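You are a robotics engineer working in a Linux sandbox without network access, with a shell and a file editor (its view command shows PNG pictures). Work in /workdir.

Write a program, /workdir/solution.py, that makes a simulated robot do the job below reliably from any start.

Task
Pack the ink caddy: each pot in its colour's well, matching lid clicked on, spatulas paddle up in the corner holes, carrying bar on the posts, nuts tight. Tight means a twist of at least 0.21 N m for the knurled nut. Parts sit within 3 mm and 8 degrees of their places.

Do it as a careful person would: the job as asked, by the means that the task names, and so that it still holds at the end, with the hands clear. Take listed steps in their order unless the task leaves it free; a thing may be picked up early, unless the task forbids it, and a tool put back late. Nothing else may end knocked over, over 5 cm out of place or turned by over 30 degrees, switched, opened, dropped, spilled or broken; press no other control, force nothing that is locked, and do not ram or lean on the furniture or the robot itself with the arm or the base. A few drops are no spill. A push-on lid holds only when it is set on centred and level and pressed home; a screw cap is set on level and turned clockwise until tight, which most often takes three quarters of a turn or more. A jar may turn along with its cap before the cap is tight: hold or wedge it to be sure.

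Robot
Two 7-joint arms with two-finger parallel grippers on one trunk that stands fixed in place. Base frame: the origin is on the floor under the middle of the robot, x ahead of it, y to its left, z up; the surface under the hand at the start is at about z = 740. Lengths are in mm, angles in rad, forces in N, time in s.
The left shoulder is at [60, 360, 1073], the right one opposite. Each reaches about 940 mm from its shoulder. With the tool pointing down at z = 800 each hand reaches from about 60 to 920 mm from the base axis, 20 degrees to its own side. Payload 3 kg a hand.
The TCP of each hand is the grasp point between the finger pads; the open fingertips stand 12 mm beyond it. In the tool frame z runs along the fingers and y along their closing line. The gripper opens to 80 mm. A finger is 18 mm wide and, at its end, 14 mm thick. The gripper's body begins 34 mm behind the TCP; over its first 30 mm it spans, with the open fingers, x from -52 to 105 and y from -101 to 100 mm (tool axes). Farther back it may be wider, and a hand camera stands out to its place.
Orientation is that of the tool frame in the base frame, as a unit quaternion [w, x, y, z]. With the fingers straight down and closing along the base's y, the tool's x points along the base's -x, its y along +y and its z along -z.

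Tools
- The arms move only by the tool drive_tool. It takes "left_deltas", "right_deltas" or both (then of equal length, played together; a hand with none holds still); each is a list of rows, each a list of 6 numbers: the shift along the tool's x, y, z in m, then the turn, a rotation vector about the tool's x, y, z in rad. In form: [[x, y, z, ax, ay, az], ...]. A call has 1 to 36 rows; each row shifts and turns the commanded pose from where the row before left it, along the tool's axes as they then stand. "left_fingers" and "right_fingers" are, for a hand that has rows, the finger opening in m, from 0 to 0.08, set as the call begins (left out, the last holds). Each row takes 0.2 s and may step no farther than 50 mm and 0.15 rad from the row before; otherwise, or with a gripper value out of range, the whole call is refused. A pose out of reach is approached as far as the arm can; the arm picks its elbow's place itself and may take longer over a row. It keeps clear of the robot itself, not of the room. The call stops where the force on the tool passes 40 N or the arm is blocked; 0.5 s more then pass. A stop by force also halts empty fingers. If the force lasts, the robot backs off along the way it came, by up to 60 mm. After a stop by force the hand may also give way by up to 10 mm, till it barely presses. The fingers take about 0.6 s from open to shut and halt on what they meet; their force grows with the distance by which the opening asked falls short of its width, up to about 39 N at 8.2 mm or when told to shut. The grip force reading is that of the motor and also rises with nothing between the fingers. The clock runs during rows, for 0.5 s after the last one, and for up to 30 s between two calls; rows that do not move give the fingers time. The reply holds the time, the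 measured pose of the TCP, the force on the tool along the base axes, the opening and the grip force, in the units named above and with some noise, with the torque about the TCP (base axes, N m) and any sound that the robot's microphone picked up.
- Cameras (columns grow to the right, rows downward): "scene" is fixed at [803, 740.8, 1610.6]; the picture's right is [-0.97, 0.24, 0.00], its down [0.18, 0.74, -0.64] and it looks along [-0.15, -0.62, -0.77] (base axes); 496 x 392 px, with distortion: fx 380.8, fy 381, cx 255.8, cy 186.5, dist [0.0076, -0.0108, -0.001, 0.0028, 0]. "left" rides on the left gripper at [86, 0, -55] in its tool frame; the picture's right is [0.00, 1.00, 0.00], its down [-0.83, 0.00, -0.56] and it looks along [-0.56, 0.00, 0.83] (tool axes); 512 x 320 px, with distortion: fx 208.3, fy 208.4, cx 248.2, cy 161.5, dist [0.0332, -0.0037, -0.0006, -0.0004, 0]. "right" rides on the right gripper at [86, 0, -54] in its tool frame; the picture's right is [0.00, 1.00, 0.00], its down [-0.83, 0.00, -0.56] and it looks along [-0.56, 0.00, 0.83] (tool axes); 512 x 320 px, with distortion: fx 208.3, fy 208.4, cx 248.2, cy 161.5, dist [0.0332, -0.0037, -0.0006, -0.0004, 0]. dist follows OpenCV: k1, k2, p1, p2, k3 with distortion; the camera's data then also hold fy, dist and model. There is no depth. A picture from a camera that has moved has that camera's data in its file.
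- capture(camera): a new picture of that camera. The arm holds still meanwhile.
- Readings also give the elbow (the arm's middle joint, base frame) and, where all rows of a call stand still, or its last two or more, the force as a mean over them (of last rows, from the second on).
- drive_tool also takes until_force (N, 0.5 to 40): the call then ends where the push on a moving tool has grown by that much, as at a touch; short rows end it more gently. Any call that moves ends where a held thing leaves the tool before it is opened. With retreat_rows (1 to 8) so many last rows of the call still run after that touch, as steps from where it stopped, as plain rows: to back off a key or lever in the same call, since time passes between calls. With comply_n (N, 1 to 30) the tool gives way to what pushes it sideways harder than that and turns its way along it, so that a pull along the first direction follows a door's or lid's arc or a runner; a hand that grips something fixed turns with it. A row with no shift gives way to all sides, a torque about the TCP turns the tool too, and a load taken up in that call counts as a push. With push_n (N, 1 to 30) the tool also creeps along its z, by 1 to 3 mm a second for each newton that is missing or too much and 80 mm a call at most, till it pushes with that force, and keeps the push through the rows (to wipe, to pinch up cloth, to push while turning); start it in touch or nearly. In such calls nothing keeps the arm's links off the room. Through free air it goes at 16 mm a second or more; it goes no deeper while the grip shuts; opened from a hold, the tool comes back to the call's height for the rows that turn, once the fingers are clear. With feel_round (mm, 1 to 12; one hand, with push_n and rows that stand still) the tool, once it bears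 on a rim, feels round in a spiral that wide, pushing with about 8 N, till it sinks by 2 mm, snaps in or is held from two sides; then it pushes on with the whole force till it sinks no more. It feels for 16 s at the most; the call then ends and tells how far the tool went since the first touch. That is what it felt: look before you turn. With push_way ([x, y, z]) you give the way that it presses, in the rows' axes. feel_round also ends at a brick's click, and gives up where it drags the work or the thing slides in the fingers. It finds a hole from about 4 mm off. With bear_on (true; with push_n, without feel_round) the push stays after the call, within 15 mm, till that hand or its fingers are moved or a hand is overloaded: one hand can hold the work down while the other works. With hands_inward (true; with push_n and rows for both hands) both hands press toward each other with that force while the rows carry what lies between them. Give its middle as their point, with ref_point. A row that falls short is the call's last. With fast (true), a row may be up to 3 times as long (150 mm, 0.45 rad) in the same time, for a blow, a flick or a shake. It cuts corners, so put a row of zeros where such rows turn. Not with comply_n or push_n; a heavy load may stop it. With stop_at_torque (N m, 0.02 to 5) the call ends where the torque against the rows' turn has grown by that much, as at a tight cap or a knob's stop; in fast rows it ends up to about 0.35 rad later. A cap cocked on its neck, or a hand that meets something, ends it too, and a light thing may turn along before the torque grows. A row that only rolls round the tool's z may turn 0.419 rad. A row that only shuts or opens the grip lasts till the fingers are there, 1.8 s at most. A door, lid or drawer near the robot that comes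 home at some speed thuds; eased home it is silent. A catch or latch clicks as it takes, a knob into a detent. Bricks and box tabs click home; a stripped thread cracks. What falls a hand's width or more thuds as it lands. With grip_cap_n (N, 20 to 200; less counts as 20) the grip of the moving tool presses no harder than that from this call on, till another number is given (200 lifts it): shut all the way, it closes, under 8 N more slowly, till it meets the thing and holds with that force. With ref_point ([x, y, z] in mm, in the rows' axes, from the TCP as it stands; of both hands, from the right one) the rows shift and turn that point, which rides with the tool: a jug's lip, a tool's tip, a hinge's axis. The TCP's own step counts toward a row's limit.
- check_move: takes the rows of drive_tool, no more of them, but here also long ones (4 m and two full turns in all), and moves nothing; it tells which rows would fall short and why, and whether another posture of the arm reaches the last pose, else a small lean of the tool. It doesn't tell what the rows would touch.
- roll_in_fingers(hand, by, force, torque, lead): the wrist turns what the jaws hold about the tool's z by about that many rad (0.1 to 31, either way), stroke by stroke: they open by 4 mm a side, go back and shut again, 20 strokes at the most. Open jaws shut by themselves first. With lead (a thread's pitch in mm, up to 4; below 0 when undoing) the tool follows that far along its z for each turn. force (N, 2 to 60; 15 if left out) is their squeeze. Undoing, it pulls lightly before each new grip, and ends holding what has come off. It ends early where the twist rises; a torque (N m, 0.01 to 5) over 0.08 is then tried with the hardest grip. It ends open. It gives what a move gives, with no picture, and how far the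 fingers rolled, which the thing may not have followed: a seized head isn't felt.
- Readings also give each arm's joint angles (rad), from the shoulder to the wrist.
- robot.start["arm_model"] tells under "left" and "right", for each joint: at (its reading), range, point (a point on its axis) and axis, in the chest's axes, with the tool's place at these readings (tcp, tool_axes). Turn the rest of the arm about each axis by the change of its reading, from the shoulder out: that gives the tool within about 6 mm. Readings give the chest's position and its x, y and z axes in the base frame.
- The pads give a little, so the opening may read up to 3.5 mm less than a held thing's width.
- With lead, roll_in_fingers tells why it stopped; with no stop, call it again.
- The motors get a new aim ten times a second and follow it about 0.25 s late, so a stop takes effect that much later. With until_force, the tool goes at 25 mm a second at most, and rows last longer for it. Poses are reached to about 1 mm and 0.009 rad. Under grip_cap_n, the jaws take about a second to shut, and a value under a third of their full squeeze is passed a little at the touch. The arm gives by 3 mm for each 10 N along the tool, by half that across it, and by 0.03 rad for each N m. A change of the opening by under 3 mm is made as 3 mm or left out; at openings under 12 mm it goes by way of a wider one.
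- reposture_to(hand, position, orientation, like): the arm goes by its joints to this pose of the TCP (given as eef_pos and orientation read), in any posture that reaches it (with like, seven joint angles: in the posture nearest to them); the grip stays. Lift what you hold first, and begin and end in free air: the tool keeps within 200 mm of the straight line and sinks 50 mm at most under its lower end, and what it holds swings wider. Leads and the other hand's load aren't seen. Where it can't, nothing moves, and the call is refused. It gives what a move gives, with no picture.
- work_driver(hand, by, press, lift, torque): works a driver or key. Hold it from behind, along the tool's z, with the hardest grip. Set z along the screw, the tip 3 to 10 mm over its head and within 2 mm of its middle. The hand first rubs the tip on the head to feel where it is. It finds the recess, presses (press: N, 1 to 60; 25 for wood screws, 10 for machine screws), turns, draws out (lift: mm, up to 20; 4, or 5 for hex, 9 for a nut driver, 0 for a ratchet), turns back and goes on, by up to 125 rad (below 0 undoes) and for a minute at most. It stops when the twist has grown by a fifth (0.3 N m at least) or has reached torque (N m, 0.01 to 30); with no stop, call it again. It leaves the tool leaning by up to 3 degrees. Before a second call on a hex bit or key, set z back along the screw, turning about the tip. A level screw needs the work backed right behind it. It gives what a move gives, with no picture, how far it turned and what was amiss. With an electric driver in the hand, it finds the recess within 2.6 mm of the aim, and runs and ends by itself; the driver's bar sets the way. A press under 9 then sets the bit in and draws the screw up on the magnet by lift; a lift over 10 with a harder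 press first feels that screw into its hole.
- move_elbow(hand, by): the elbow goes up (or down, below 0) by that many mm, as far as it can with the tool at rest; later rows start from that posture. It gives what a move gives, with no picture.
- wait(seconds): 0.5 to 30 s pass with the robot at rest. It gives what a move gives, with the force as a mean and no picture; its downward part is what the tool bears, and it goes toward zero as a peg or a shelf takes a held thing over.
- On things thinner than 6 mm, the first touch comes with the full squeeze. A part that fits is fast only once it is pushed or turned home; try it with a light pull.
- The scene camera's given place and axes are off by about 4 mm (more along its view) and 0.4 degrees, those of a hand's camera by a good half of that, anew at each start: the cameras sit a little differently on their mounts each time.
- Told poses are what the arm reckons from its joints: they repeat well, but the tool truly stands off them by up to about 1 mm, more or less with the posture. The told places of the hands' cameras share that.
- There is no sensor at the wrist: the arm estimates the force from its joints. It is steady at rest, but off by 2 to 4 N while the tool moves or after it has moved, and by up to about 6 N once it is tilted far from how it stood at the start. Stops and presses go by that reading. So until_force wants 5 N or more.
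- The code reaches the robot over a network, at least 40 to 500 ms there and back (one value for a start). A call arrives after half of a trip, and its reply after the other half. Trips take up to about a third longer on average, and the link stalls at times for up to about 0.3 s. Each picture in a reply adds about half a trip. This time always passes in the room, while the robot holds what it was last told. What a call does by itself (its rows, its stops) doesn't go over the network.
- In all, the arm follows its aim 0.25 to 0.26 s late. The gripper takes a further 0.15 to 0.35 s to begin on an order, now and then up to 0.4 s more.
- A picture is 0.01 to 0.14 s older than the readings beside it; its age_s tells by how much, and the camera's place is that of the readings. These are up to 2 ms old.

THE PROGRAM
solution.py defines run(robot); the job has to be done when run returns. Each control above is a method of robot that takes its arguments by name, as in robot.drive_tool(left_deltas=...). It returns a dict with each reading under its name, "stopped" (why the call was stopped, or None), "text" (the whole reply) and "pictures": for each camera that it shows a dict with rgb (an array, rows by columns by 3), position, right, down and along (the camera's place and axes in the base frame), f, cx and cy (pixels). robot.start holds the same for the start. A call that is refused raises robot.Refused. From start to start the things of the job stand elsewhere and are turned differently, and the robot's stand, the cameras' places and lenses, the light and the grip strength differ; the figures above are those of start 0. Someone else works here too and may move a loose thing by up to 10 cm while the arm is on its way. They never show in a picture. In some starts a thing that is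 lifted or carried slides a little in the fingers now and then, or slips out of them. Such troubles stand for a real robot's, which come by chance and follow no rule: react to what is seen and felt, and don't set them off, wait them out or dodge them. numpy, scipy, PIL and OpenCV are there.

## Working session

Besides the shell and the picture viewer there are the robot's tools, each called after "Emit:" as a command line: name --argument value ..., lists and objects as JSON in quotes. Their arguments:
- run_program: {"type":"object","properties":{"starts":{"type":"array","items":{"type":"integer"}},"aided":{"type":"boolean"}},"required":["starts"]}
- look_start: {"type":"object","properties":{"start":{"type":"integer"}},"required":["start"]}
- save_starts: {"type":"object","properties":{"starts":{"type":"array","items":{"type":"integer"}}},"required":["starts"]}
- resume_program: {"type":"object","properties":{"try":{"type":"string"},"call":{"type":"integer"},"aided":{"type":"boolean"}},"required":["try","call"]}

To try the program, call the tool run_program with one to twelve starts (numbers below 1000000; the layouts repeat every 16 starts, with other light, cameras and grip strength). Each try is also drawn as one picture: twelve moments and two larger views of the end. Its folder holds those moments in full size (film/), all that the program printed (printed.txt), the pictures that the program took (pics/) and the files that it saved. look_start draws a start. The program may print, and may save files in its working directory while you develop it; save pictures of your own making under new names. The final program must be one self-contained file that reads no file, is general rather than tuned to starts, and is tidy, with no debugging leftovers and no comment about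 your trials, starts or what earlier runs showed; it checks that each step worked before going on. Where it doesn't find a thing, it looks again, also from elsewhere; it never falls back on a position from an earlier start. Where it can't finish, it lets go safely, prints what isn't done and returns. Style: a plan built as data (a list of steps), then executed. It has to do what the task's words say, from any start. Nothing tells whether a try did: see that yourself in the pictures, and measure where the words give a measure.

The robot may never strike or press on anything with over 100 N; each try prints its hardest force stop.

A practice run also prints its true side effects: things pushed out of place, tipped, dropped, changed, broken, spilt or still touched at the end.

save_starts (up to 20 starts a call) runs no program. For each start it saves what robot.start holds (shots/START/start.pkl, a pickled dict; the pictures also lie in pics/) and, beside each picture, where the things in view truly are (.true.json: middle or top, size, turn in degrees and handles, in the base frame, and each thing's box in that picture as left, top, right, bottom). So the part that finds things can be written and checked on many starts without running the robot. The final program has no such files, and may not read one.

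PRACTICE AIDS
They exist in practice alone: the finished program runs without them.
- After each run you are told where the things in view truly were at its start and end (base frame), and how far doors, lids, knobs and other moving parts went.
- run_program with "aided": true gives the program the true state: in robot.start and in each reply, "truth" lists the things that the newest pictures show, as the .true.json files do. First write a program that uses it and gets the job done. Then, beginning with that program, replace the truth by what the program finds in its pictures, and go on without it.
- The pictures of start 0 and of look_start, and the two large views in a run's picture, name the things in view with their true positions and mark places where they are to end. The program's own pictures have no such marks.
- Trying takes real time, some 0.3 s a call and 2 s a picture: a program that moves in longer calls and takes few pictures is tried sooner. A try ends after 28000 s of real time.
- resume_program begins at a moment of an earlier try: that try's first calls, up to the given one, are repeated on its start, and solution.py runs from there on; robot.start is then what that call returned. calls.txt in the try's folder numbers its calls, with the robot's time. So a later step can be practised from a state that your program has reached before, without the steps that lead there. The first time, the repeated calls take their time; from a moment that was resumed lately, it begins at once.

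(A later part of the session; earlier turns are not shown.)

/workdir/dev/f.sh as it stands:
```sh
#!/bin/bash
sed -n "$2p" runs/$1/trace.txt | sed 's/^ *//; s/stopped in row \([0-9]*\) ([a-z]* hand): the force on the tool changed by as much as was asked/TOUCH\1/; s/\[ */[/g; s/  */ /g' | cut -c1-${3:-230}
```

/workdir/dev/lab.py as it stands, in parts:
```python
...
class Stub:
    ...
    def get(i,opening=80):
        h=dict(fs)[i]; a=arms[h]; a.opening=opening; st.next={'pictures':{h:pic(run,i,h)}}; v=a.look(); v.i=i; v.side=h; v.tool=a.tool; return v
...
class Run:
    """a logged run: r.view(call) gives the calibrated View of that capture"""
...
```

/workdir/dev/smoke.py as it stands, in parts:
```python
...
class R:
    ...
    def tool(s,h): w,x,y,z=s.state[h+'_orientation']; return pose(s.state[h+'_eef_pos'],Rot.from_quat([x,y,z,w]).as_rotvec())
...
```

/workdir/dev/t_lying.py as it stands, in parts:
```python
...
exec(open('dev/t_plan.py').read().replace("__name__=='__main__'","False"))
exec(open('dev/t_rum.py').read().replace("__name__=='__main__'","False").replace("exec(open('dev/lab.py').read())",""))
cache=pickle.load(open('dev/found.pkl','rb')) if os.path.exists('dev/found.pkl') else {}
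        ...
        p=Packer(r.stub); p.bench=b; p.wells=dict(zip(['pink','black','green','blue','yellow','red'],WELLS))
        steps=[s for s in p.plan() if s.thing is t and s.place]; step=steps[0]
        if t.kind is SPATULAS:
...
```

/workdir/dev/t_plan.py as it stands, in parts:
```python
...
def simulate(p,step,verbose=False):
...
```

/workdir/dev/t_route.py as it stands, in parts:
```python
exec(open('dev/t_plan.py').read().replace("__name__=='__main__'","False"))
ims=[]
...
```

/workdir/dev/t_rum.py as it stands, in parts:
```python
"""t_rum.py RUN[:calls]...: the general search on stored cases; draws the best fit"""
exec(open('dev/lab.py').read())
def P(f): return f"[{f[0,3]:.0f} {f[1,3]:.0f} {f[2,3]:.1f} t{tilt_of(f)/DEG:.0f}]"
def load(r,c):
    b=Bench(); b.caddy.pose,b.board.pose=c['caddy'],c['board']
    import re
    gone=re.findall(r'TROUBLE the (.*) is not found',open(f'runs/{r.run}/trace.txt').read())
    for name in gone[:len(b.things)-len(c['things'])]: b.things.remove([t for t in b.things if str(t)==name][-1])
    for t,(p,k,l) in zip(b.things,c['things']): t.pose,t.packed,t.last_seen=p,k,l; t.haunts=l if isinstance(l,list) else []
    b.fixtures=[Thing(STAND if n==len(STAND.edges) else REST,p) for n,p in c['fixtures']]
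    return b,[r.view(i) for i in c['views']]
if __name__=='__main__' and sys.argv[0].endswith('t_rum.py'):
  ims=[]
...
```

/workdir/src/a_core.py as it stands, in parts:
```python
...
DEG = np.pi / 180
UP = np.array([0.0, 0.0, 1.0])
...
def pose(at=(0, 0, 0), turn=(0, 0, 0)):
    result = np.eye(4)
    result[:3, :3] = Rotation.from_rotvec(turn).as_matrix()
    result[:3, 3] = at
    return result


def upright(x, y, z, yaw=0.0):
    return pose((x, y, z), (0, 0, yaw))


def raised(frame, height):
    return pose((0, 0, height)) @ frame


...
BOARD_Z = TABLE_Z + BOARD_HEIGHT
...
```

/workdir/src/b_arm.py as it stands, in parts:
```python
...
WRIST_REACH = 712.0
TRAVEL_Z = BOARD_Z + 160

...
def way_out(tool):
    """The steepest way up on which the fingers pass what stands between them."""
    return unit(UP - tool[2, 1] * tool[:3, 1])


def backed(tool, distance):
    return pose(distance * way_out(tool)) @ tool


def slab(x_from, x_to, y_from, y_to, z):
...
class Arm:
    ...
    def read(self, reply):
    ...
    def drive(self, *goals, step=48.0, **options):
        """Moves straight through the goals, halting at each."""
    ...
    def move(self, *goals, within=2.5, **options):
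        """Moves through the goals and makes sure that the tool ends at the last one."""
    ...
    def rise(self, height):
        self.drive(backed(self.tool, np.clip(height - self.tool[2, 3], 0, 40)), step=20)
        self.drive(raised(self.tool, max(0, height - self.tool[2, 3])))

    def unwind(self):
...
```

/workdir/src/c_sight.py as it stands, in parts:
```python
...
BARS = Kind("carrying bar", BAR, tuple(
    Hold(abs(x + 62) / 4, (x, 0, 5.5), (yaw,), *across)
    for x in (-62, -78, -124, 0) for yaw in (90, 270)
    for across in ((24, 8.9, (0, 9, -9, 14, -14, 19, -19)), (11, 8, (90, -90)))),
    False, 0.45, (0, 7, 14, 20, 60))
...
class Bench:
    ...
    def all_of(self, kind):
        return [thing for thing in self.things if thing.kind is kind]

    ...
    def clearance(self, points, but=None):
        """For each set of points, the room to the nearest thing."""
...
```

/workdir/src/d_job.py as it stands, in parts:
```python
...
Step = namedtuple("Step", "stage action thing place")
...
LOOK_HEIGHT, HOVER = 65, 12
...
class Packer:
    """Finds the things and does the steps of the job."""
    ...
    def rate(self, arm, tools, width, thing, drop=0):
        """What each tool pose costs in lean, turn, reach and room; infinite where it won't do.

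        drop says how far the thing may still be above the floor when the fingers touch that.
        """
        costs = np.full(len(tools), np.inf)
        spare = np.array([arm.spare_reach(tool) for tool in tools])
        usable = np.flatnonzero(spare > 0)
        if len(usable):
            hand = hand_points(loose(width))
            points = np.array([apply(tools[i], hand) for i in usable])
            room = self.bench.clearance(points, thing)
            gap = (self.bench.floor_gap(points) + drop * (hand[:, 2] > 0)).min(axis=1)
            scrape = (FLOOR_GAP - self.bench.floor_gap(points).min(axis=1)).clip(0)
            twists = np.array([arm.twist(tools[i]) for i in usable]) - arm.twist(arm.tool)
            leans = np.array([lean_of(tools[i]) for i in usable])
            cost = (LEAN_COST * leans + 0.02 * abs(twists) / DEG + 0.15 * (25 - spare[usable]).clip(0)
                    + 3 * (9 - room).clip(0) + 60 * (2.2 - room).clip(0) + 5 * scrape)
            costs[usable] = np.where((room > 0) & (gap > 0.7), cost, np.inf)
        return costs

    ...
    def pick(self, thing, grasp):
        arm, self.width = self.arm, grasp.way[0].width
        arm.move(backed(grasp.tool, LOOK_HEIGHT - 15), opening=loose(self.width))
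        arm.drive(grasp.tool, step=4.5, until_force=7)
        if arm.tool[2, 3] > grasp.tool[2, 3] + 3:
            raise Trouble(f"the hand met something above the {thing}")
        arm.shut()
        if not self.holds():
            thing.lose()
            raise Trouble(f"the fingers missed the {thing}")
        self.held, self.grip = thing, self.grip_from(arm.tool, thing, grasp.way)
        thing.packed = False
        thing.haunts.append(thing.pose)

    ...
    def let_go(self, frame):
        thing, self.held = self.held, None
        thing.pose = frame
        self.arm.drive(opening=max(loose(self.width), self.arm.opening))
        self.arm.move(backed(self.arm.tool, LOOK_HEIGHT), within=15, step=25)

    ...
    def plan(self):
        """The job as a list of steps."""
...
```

```bash
cd /workdir && python3 - <<'E'
def sub(f,a,b):
    s=open(f).read(); assert s.count(a)==1,(f,s.count(a),a); open(f,'w').write(s.replace(a,b))
B,D='src/b_arm.py','src/d_job.py'
sub(B,'''def backed(tool, distance):
    return pose(distance * way_out(tool)) @ tool
''','''def backed(tool, distance):
    """The tool drawn off what stands between its fingers, and from there on straight up."""
    return pose(min(distance, DRAW) * way_out(tool) + max(distance - DRAW, 0) * UP) @ tool
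''')
sub(B,'TRAVEL_Z = BOARD_Z + 160','TRAVEL_Z, DRAW = BOARD_Z + 160, 28')
sub(B,'''        self.drive(backed(self.tool, np.clip(height - self.tool[2, 3], 0, 40)), step=20)
        self.drive(raised(self.tool, max(0, height - self.tool[2, 3])))
''','''        lack = height - self.tool[2, 3]
        if lack > 1:
            self.drive(backed(self.tool, min(lack, DRAW)), backed(self.tool, lack), step=30)
''')
sub(D,'''        arm.drive(grasp.tool, step=4.5, until_force=7)
''','''        arm.drive(backed(grasp.tool, DRAW), grasp.tool, step=4.5, until_force=7)
''')
sub(D,'self.arm.move(backed(self.arm.tool, LOOK_HEIGHT), within=15, step=25)','self.arm.move(backed(self.arm.tool, DRAW), backed(self.arm.tool, LOOK_HEIGHT), within=15, step=25)')
sub(D,'''            room = self.bench.clearance(points, thing)
''','''            drawn = points + DRAW * np.array([way_out(tools[i]) for i in usable])[:, None]
            room = self.bench.clearance(np.hstack([points, drawn]), thing)
''')
sub('dev/t_lying.py',"steps=[s for s in p.plan() if s.thing is t and s.place]","steps=[s for s in p.plan() if s.thing is t and (s.place or os.environ.get('ASIDE'))]")
E
ASIDE=1 WHY=1 timeout 400 python3 dev/t_lying.py 128:46:bar 130:57:bar
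```

```text
128 46 [893 110 759.8 t1] carc l45(-124(-8, 14) y-92 l17 z775>y-90 l8 z758) via[484. 109. 743.]t14 1s
     ((-62, 0, 5.5), 24) way(90, -24, 19) lean31 room 2.3 (fingers 8.5) gap 0.9 self 16.3 spare 6
     ((-78, 0, 5.5), 24) way(90, 0, 19) lean20 room 2.5 (fingers 2.5) gap 1.0 self 34.6 spare 3
     ((-124, 0, 5.5), 24) way(90, -16, 14) lean22 room 5.4 (fingers 10.5) gap 2.3 self 31.7 spare 1
     ((0, 0, 5.5), 24) way(90, -24, 19) lean31 room -1.7 (fingers 8.2) gap 0.8 self 4.9 spare -6
     places 8
130 57 [878 59 759.5 t1] carc l188(-124(0, 19) y-96 l20 z774>y-90 l1 z759) via[409. -28. 744.]t20 0s
     ((-62, 0, 5.5), 24) way(90, -24, 19) lean31 room 2.1 (fingers 5.9) gap 0.6 self 16.3 spare 0
     ((-78, 0, 5.5), 24) way(90, 0, 19) lean20 room 0.9 (fingers 2.5) gap 0.6 self 34.6 spare -1
     ((-124, 0, 5.5), 24) way(90, 0, 19) lean20 room 0.3 (fingers 9.9) gap 0.8 self 34.6 spare 5
     ((0, 0, 5.5), 24) way(90, -24, 19) lean31 room -4.9 (fingers 1.5) gap 0.4 self 4.9 spare -9
     places 8
```

```bash
cd /workdir && dev/f.sh 014_start128 76,104 170 | grep -v "capture"; cat > /tmp/t2.py <<'E'
exec(open('dev/t_plan.py').read().replace("__name__=='__main__'","False"))
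exec(open('dev/t_rum.py').read().replace("__name__=='__main__'","False").replace("exec(open('dev/lab.py').read())",""))
r=Run('014_start128'); c=pickle.load(open('runs/014_start128/cases.pkl','rb'))[0]; b,views=load(r,c); t=b.all_of(BARS)[0]; print(P(b.caddy.pose))
for yaw in (179.2,-0.8):
  for tilt in (0,.7,-.7):
    t.pose=upright(893.5,110,759.6,yaw*DEG)@pose(turn=(0,tilt*DEG,0)); p=Packer(r.stub); p.bench=b
    print(yaw,tilt,simulate(p,Step(0,None,t,None))[0])
E
python3 /tmp/t2.py
```

```text
#40 t102 l n1 [880.4 171.1 810.0 y-92.5 t21.3] F[2.4, 0.0, -0.8] o33.1 fingers=0.0332 
#41 t104 l n3 [869.9 170.7 848.9 y-92.5 t21.3] F[0.5, -0.8, -0.4] o33.1 
#42 t105 l n3 [870.3 171.1 912.5 y-92.5 t21.3] F[0.9, -0.9, -1.9] o33.1 
#43 t108 l n11 [737.6 113.7 975.1 y-19.7 t2.1] F[2.3, -0.6, -1.5] o79.4 fingers=0.08 
caddy True [750.2 109.8 751.9 y0.0 t0.0] s0.77 n846
== lay_aside carrying bar None
hunt ['carrying bar']
#45 t112 l n10 [748.9 149.8 993.2 y36.6 t29.5] F[1.1, 1.5, -0.8] o79.4 fingers=0.08 
#47 t116 l n15 [748.6 150.4 991.2 y-61.0 t28.3] F[-0.1, -0.1, -1.4] o79.4 fingers=0.08 
#49 t121 l n15 [748.8 150.0 990.8 y-160.8 t37.4] F[1.9, 1.9, -0.7] o79.4 fingers=0.08 
rummage carrying bar #46 at [882.2 109.4] mid [892.9 109.6 765.3] t1 0.70 0.68 0.48 | other 0.48
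pin_down
#51 t139 l n8 [749.3 152.4 944.6 y-109.6 t40.8] F[-0.2, 0.4, -1.1] o79.4 fingers=0.08 
#53 t143 l n14 [750.1 152.1 944.5 y-16.6 t33.8] F[-0.3, 0.4, 0.3] o79.4 fingers=0.08 
#55 t147 l n13 [748.9 152.2 944.8 y71.3 t40.0] F[0.5, 0.4, 1.3] o79.4 fingers=0.08 
pinned carrying bar [893.5 110.0 759.6 y179.2 t0.7] 0.73/t1 0.73/t1 0.53/t1
hunted []
== seat carrying bar [893.5 110.0 759.6 y179.2 t0.7]
hunt []
hunted []
!! TROUBLE the carrying bar cannot be gripped where it is
recover
[750 110 751.9 t0]
179.2 0 carc l121(-78(0, 19) y-91 l19 z774>y-90 l1 z759) via[483. 109. 744.]t20
179.2 0.7 carc NONE
179.2 -0.7 carc l62(-124(0, 19) y-91 l18 z774>y-90 l1 z759) via[483. 109. 744.]t20
-0.8 0 carc l121(-78(0, 19) y-91 l19 z774>y-90 l1 z759) via[483. 109. 744.]t20
-0.8 0.7 carc l62(-124(0, 19) y-91 l18 z774>y-90 l1 z759) via[483. 109. 744.]t20
-0.8 -0.7 carc NONE
```

```bash
cd /workdir && sed -i 's/for x in (-62, -78, -124, 0) for yaw/for x in (-62, -78, -124, -140, 0) for yaw/; s/(0, 9, -9, 14, -14, 19, -19)/(0, 9, -9, 14, -14, 17, -17, 20, -20)/' src/c_sight.py && python3 /tmp/t2.py && python3 dev/drops.py . 014_start121 014_start125 014_start127 014_start128 014_start130 | cut -c1-260
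```

```text
[750 110 751.9 t0]
179.2 0 carc l52(-124(0, 17) y-91 l17 z774>y-90 l3 z758) via[484. 109. 743.]t14
179.2 0.7 carc l47(-140(-8, 14) y-92 l17 z775>y-90 l8 z758) via[484. 109. 743.]t14
179.2 -0.7 carc l46(-124(0, 17) y-91 l16 z774>y-90 l3 z758) via[484. 109. 743.]t14
-0.8 0 carc l52(-124(0, 17) y-91 l17 z774>y-90 l3 z758) via[484. 109. 743.]t14
-0.8 0.7 carc l46(-124(0, 17) y-91 l16 z774>y-90 l3 z758) via[484. 109. 743.]t14
-0.8 -0.7 carc l47(-140(-8, 14) y-92 l17 z775>y-90 l8 z758) via[484. 109. 743.]t14
121 L74 carrying bar #51:0.71 PIN [525 67 775 t0] 0.78 pick(c4 l0) via AGAIN
121 L126 carrying bar REAL #76:0.75 PIN [525 64 775 t0] 0.79 pick(c0 l0) via OK
121 L371 red lid #211:0.77 PIN [451 210 738 t0] 0.72 pick(c1 l0) > OK
121 L542 blue lid #314:0.70 PIN [534 -167 751 t0] 0.71 pick(c0 l0) > !arm_was_stopped:_stopp via pick(c0 l0) > OK
121 L663 pink lid #386:0.69 PIN [663 -134 751 t0] 0.62 pick(c0 l0) > OK
121 L763 spatula #445:0.59 PIN [766 -300 758 t90] 0.63 pick(c19 l2) via AGAIN
121 L802 spatula REAL #471:0.56 PIN [776 -303 759 t91] 0.58 pick(c18 l2) via pick(c35 l53) !met_something_above_th pick(c34 l44) > OK
121 L916 spatula #539:0.55 PIN [437 260 747 t89] 0.61 pick(c39 l36) > !does_not_go_into_its_p #597:0.67 PIN [436 172 782 t90] 0.67 !cannot_be_gripped_wher* FAILED
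121 L1154 nut #683:0.70 PIN [444 213 740 t0] 0.74 pick(c150 l0) OK
121 L1237 nut #742:0.72 PIN [666 -63 752 t0] 0.74 pick(c25 l24) !met_something_above_th pick(c21 l24) !met_something_above_th pick(c22 l24) !met_something_above_th FAILED
125 L154 carrying bar #98:0.72 PIN [449 180 763 t92] 0.59 #98:0.80 PIN [523 69 788 t90] 0.77 pick(c2 l0) via OK
125 L705 spatula #405:0.61 PIN [691 -340 753 t0] 0.59 pick(c2 l1) > OK
125 L801 spatula #460:0.58 PIN [681 438 757 t90] 0.66 pick(c56 l18) via pick(c29 l36) > !cannot_be_set_down_as_ via pick(c34 l37) > OK
125 L1028 nut #601:0.67 PIN [609 -95 751 t0] 0.67 pick(c13 l16) via pick(c0 l0) OK
127 L82 carrying bar #52:0.70 PIN [568 -8 788 t90] 0.75 pick(c4 l1) via !arm_was_stopped:_stopp via !arm_was_stopped:_stopp via !arm_was_stopped:_stopp via !arm_was_stopped:_stopp #95:0.71 PIN [347 16 783 t90] 0.75 pick(c7 l12) via !has_shifted_too_far_in . PI
127 L285 blue pot #176:0.72 PIN [369 82 739 t0] 0.74 pick(c0 l0) > AGAIN
127 L329 blue pot REAL #202:0.70 PIN [361 71 739 t0] 0.72 pick(c0 l0) > OK
127 L399 pink pot #244:0.67 PIN [464 367 763 t90] 0.66 pick(c21 l41) > OK
127 L507 black pot #306:0.69 PIN [579 291 752 t0] 0.69 pick(c0 l0) > OK
127 L667 green lid #394:0.74 PIN [550 -30 795 t44] 0.68 !cannot_be_gripped_wher** FAILED
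127 L892 red lid #524:0.70 PIN [681 2 750 t5] 0.70 pick(c5 l5) > OK
127 L1171 spatula #691:0.70 PIN [487 -314 759 t95] 0.72 pick(c37 l44) > !does_not_go_into_its_p via !does_not_go_into_its_p via #813:0.56 PIN [641 -338 752 t0] 0.57 pick(c0 l1) > OK
127 L1416 spatula #858:0.59 PIN [695 410 758 t91] 0.58 pick(c35 l36) > !does_not_sit_right pick(c2 l0) > OK
127 L1708 nut #1049:0.75 PIN [374 12 740 t0] 0.74 pick(c0 l0) OK
128 L72 carrying bar #46:0.70 PIN [893 110 759 t0] 0.73 !cannot_be_gripped_wher** FAILED
128 L300 red pot #166:0.67 PIN [812 295 752 t0] 0.67 pick(c0 l0) > OK
128 L400 green lid #223:0.70 PIN [686 -100 751 t0] 0.67 pick(c7 l0) > OK
128 L707 spatula #408:0.76 PIN [759 -112 756 t74] 0.72 pick(c30 l13) via pick(c29 l36) > !cannot_be_set_down_as_ via pick(c31 l38) > !cannot_be_set_down_as_ via pick(c42 l50) > OK
128 L898 spatula #522:0.70 PIN [660 -194 757 t90] 0.65 pick(c18 l34) > !cannot_be_set_down_as_ via pick(c28 l54) > OK
128 L1007 spatula #587:0.50 PIN [741 504 751 t0] 0.48 pick(c2 l0) > OK
128 L1151 nut #666:0.71 PIN [608 323 751 t0] 0.72 pick(c0 l0) OK
128 L1234 nut #727:0.76 PIN [717 -142 751 t0] 0.73 pick(c0 l0) OK
130 L96 carrying bar #57:0.71 PIN [877 58 759 t0] 0.71 !cannot_be_gripped_wher* FAILED
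130 L199 blue pot #111:0.71 PIN [524 268 740 t0] 0.72 pick(c8 l8) > OK
130 L275 black pot #155:0.55 PIN [685 187 776 t0] 0.68 pick(c0 l0) > OK
130 L402 red pot #227:0.68 PIN [798 254 776 t91] 0.70 pick(c21 l51) via pick(c0 l0) > AGAIN
130 L466 red pot REAL #268:0.69 PIN [548 225 740 t0] 0.70 pick(c0 l0) > OK
130 L571 green lid #334:0.69 PIN [720 -163 751 t6] 0.66 pick(c3 l8) > OK
130 L665 yellow lid #385:0.74 PIN [711 -122 751 t0] 0.72 pick(c12 l16) > OK
130 L775 blue lid #452:0.76 PIN [662 -74 768 t40] 0.73 pick(c19 l23) > OK
130 L886 spatula #520:0.55 PIN [672 -317 758 t91] 0.61 pick(c23 l15) via pick(c32 l42) > OK
130 L995 spatula #587:0.65 PIN [776 -252 756 t87] 0.62 pick(c31 l32) > OK
130 L1092 spatula #643:0.51 no 0.26 #655:0.32 . no 0.16 .* no 0.35 . no 0.28 .*** no 0.34 . no 0.32 .*** no 0.35 . !is_not_found !cannot_be_gripped_wher*** FAILED
130 L1369 nut #841:0.73 PIN [616 286 751 t0] 0.71 pick(c0 l0) AGAIN
130 L1407 nut REAL #867:0.74 PIN [617 286 751 t0] 0.71 pick(c0 l0) OK
130 L1488 nut #925:0.74 PIN [546 28 740 t0] 0.74 pick(c5 l0) OK
```

```bash
cd /workdir && F() { echo "== $1 $2"; dev/f.sh 014_start$1 $2 ${3:-150} | grep -v "capture\|^hunt"; }; F 121 790,802; F 121 945,1012; F 121 1262,1275
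```

```text
== 121 790,802
#456 t837 r n21 [785.4 -242.4 911.9 y71.7 t1.6] F[0.9, 0.8, 2.7] o38.2 fingers=0.038 
#457 t841 r n10 [785.7 -242.5 831.6 y71.6 t1.6] F[1.0, 0.1, 1.7] o38.2 force=12 
measure spatula [766.0 -300.3 758.1 y43.4 t90.3] d[-0.2 0.5 0.1] s0.63 n133
pick spatula right cost 18.7 (0, 0, 62) (0, -92, 0) [785.5 -241.4 766.6 y71.7 t1.7]
#459 t843 r n1 [785.0 -242.6 817.3 y71.6 t2.0] F[1.1, 1.1, 0.7] o26.1 fingers=0.026 
#460 t846 r n13 [784.6 -242.0 766.8 y71.9 t1.9] F[0.3, 0.0, 1.3] o26.1 force=7 
#461 t847 r n1 [784.7 -242.0 766.9 y71.9 t1.9] F[0.1, -0.1, 1.4] o10.5 n=60 fingers=0 
set_down [586.5 -214.0 752.0 y0.1 t0.0]
#462 t848 r n1 [784.6 -242.2 781.5 y71.9 t1.9] F[0.2, 0.2, -1.1] o10.5 
#463 t848 r n9 [780.5 -237.0 782.1 y71.9 t1.9] F[0.8, 0.2, -0.5] o0.0 stopped in row 1 (right hand): the held thing left the tool; the commanded pose 
!! TROUBLE the right arm was stopped: stopped in row 1 (right hand): the held thing left the tool; the commanded pose is now the measured one
== 121 945,1012
#551 t1034 l n11 [379.4 239.3 822.5 y-160.5 t38.0] F[1.8, -1.1, 2.4] o38.2 force=12 hardest press of base, trunk or arm so far: 43 N
measure spatula [436.9 259.9 745.3 y54.7 t88.3] d[-0.2 -0. -1.7] s0.53 n121
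pick spatula left cost 38.8 (0, 0, 62) (0, -52, 0) [378.7 238.8 757.4 y-160.1 t36.3]
#553 t1035 l n1 [377.6 239.4 807.1 y-160.0 t36.1] F[0.8, -0.6, 0.5] o26.1 fingers=0.026 hardest press of base, trunk or arm so far: 43 N
#554 t1038 l n13 [377.8 238.7 758.5 y-159.9 t36.1] F[0.7, -0.3, 0.8] o26.1 force=7 hardest press of base, trunk or arm so far: 43 N
#555 t1040 l n1 [377.7 238.7 758.5 y-159.9 t36.4] F[0.6, -0.6, 0.0] o10.5 n=60 fingers=0 hardest press of base, trunk or arm so far: 43 N
set_down [-62.0 136.0 6.0 y0.0 t0.0]
#556 t1041 l n3 [377.8 239.0 789.3 y-159.7 t36.4] F[1.2, -0.9, -0.6] o10.5 hardest press of base, trunk or arm so far: 43 N
#557 t1049 l n29 [455.3 178.4 853.7 y-1.8 t51.9] F[1.1, -1.0, 0.4] o10.5 hardest press of base, trunk or arm so far: 43 N
#558 t1050 l n1 [455.1 178.5 849.7 y-2.2 t51.4] F[1.2, -1.6, 0.6] o10.5 force=12 hardest press of base, trunk or arm so far: 43 N
grip spatula d[8.1 0.2 -2. ] r[-0.1 -11.7 0.4] foot[39.9 0.8 53.1] s 0.49 0.57 0.56 0.61 37
caddy True [594.5 96.3 752.3 y32.5 t0.0] s0.64 n342
#560 t1051 l n3 [464.8 177.5 854.7 y-1.7 t40.3] F[0.7, -1.0, 0.3] o10.5 hardest press of base, trunk or arm so far: 43 N
grip spatula d[0.1 0.1 -0. ] r[-0. 0. 0.2] foot[40. 1. 53.] s 0.55 0.54 0.57 0.54 41
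caddy True [593.9 96.5 752.1 y32.5 t0.0] s0.65 n376
#562 t1052 l n1 [465.2 178.6 853.6 y-1.7 t40.3] F[1.0, -1.0, 0.5] o10.5 hardest press of base, trunk or arm so far: 43 N
#563 t1054 l n14 [464.9 178.4 840.1 y-1.7 t40.5] F[1.2, 0.4, 1.0] o10.5 force=7 hardest press of base, trunk or arm so far: 43 N TOUCH8
grip spatula d[0. -0.1 0. ] r[0.1 0. -0.6] foot[40. 0.5 53. ] s 0.50 0.31 0.29 0.48 26
#565 t1055 l n1 [464.8 178.1 853.5 y-1.7 t40.0] F[1.3, -0.8, -0.5] o10.5 hardest press of base, trunk or arm so far: 43 N
grip spatula d[-0. 0. 0.] r[0. -0. -0.2] foot[40. 0.3 53.1] s 0.56 0.56 0.55 0.57 37
caddy True [593.8 96.6 752.2 y32.5 t0.0] s0.64 n358
#567 t1056 l n1 [464.1 178.1 854.6 y-2.0 t40.2] F[1.5, -1.9, 0.0] o10.5 hardest press of base, trunk or arm so far: 43 N
#568 t1058 l n14 [464.4 178.2 840.2 y-1.8 t40.2] F[1.0, -1.5, -0.6] o10.5 force=7 hardest press of base, trunk or arm so far: 43 N TOUCH8
grip spatula d[0. -0. 0.] r[0. -0. -0.6] foot[40. -0.1 53.1] s 0.53 0.55 0.55 0.45 36
#570 t1059 l n1 [464.2 178.3 854.3 y-1.8 t40.1] F[1.2, -0.8, 0.1] o10.5 hardest press of base, trunk or arm so far: 43 N
grip spatula d[0.1 0. 0. ] r[-0. 0. 0.] foot[40.1 -0.1 53.1] s 0.55 0.60 0.62 0.54 37
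caddy True [594.1 96.5 752.2 y32.5 t0.0] s0.65 n339
#572 t1060 l n1 [464.4 178.6 854.3 y-2.9 t40.1] F[1.0, -0.6, 0.1] o10.5 hardest press of base, trunk or arm so far: 43 N
#573 t1062 l n14 [463.8 177.9 840.2 y-2.9 t40.1] F[0.5, -1.8, 0.8] o10.5 force=7 hardest press of base, trunk or arm so far: 43 N TOUCH8
#574 t1080 l n1 [465.1 178.5 836.7 y-4.4 t40.4] F[2.3, -4.0, 5.9] o10.5 n=9 round=3 the left tool went since the first touch: [1.0, 0.5, -3.3] hardest
grip spatula d[0. 0. 0.] r[0. 0. -0.3] foot[40.1 -0.3 53.1] s 0.59 0.46 0.45 0.44 30
#576 t1080 l n1 [465.6 179.7 852.9 y-3.4 t40.4] F[0.2, -1.1, 0.5] o10.5 hardest press of base, trunk or arm so far: 43 N
grip spatula d[1. 0. -5.] r[0. -3. -0.] foot[38.2 -0.3 50.1] s 0.41 0.57 0.56 0.57 34
caddy True [593.7 96.5 752.2 y32.6 t0.0] s0.65 n356
#578 t1082 l n1 [467.9 177.1 851.1 y-2.9 t37.0] F[0.8, -0.5, 0.7] o10.5 hardest press of base, trunk or arm so far: 43 N
grip spatula d[0. 0.1 0. ] r[-0. 0. 0.2] foot[38.2 -0.1 50.1] s 0.53 0.55 0.53 0.56 33
caddy True [593.7 96.4 752.1 y32.6 t0.0] s0.65 n340
#580 t1082 l n1 [467.9 177.4 851.1 y-2.8 t37.0] F[0.9, -1.4, 0.9] o10.5 hardest press of base, trunk or arm so far: 43 N
#581 t1085 l n14 [468.3 177.6 836.1 y-2.8 t36.9] F[0.7, -1.6, 0.9] o10.5 force=7 hardest press of base, trunk or arm so far: 43 N TOUCH8
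#582 t1100 l n1 [468.8 177.2 824.2 y-1.9 t37.3] F[1.1, -0.8, 0.8] o10.5 n=9 round=5 the left tool went since the first touch: [0.7, -0.3, -11.9] harde
grip spatula d[1.1 -0. 0.3] r[0.1 21.2 -0.2] foot[54.9 -0.4 33.2] s 0.27 0.50 0.42 0.35 19
#584 t1101 l n3 [468.3 177.5 850.7 y-1.9 t37.4] F[0.9, -1.7, 0.0] o10.5 hardest press of base, trunk or arm so far: 43 N
!! TROUBLE the spatula does not go into its place
recover
#585 t1102 l n1 [468.4 177.3 850.6 y-1.9 t37.4] F[1.3, -1.5, -0.1] o10.5 hardest press of base, trunk or arm so far: 43 N
#586 t1104 l n26 [469.5 177.2 823.7 y-1.9 t37.3] F[0.7, -0.6, 0.2] o10.5 force=7 hardest press of base, trunk or arm so far: 43 N TOUCH9
!! LOST spatula [446.4 177.5 764.3 y-146.4 t21.0]
#587 t1105 l n1 [468.4 177.7 823.5 y-1.9 t37.3] F[0.8, -0.8, 0.8] o17.6 fingers=0.017 hardest press of base, trunk or arm so far: 43 N
#588 t1106 l n3 [467.9 177.7 863.8 y-1.9 t37.3] F[0.7, -1.0, 0.4] o17.6 hardest press of base, trunk or arm so far: 43 N
#589 t1107 l n1 [468.3 177.5 912.4 y-1.9 t37.3] F[1.7, -1.0, 0.7] o17.6 hardest press of base, trunk or arm so far: 43 N
#590 t1108 l n3 [468.2 177.3 952.5 y-1.9 t37.5] F[0.7, -1.2, 0.6] o17.6 hardest press of base, trunk or arm so far: 43 N
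#591 t1109 l n1 [467.9 177.4 970.9 y-1.9 t37.5] F[0.2, -1.4, 0.1] o17.6 hardest press of base, trunk or arm so far: 43 N
#592 t1111 l n6 [499.9 339.7 1119.7 y-0.2 t0.1] F[0.6, -0.9, 1.2] o17.6 hardest press of base, trunk or arm so far: 43 N
#593 t1116 l n0 [499.7 339.7 1120.6 y0.1 t0.3] F[-0.3, -0.6, 0.9] o17.6 hardest press of base, trunk or arm so far: 43 N
#594 t1118 l n8 [593.0 96.8 973.7 y-26.4 t6.3] F[0.9, -0.8, 0.3] o80.0 fingers=0.08 hardest press of base, trunk or arm so far: 43 N
caddy True [592.4 96.5 751.7 y32.7 t0.0] s0.70 n409
== 121 1262,1275
#751 t1612 r n10 [667.1 -64.2 911.7 y-64.4 t6.1] F[1.3, -0.5, 2.7] o80.0 fingers=0.08 hardest press of base, trunk or arm so far: 43 N
#753 t1615 r n13 [665.8 -64.3 911.7 y26.6 t6.1] F[2.1, 1.2, 0.1] o80.0 fingers=0.08 hardest press of base, trunk or arm so far: 43 N
#755 t1618 r n14 [665.4 -63.8 911.9 y121.0 t6.2] F[2.6, -0.6, 0.2] o80.0 fingers=0.08 hardest press of base, trunk or arm so far: 43 N
pinned nut [666.8 -63.0 752.0 y0.0 t0.0] 0.73/t1 0.74/t1 0.70/t5 0.73/t1
#757 t1622 r n5 [667.3 -64.7 911.5 y119.8 t24.2] F[-0.2, 1.5, 0.2] o49.9 fingers=0.05 hardest press of base, trunk or arm so far: 43 N
#758 t1626 r n9 [665.4 -63.7 833.7 y119.7 t23.9] F[1.7, 0.8, 4.0] o49.9 force=12 hardest press of base, trunk or arm so far: 43 N
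measure nut [666.2 -63.6 752.0 y0.0 t0.0] d[-0.6 -0.5 -0. ] s0.80 n71
pick nut right cost 25.1 (0, 0, 10.5) (120, -24, 0) [666.2 -63.6 769.1 y120.0 t24.0]
#760 t1627 r n1 [666.1 -65.0 819.8 y120.4 t24.3] F[0.0, 0.5, 1.3] o37.8 fingers=0.038 hardest press of base, trunk or arm so far: 43 N
```

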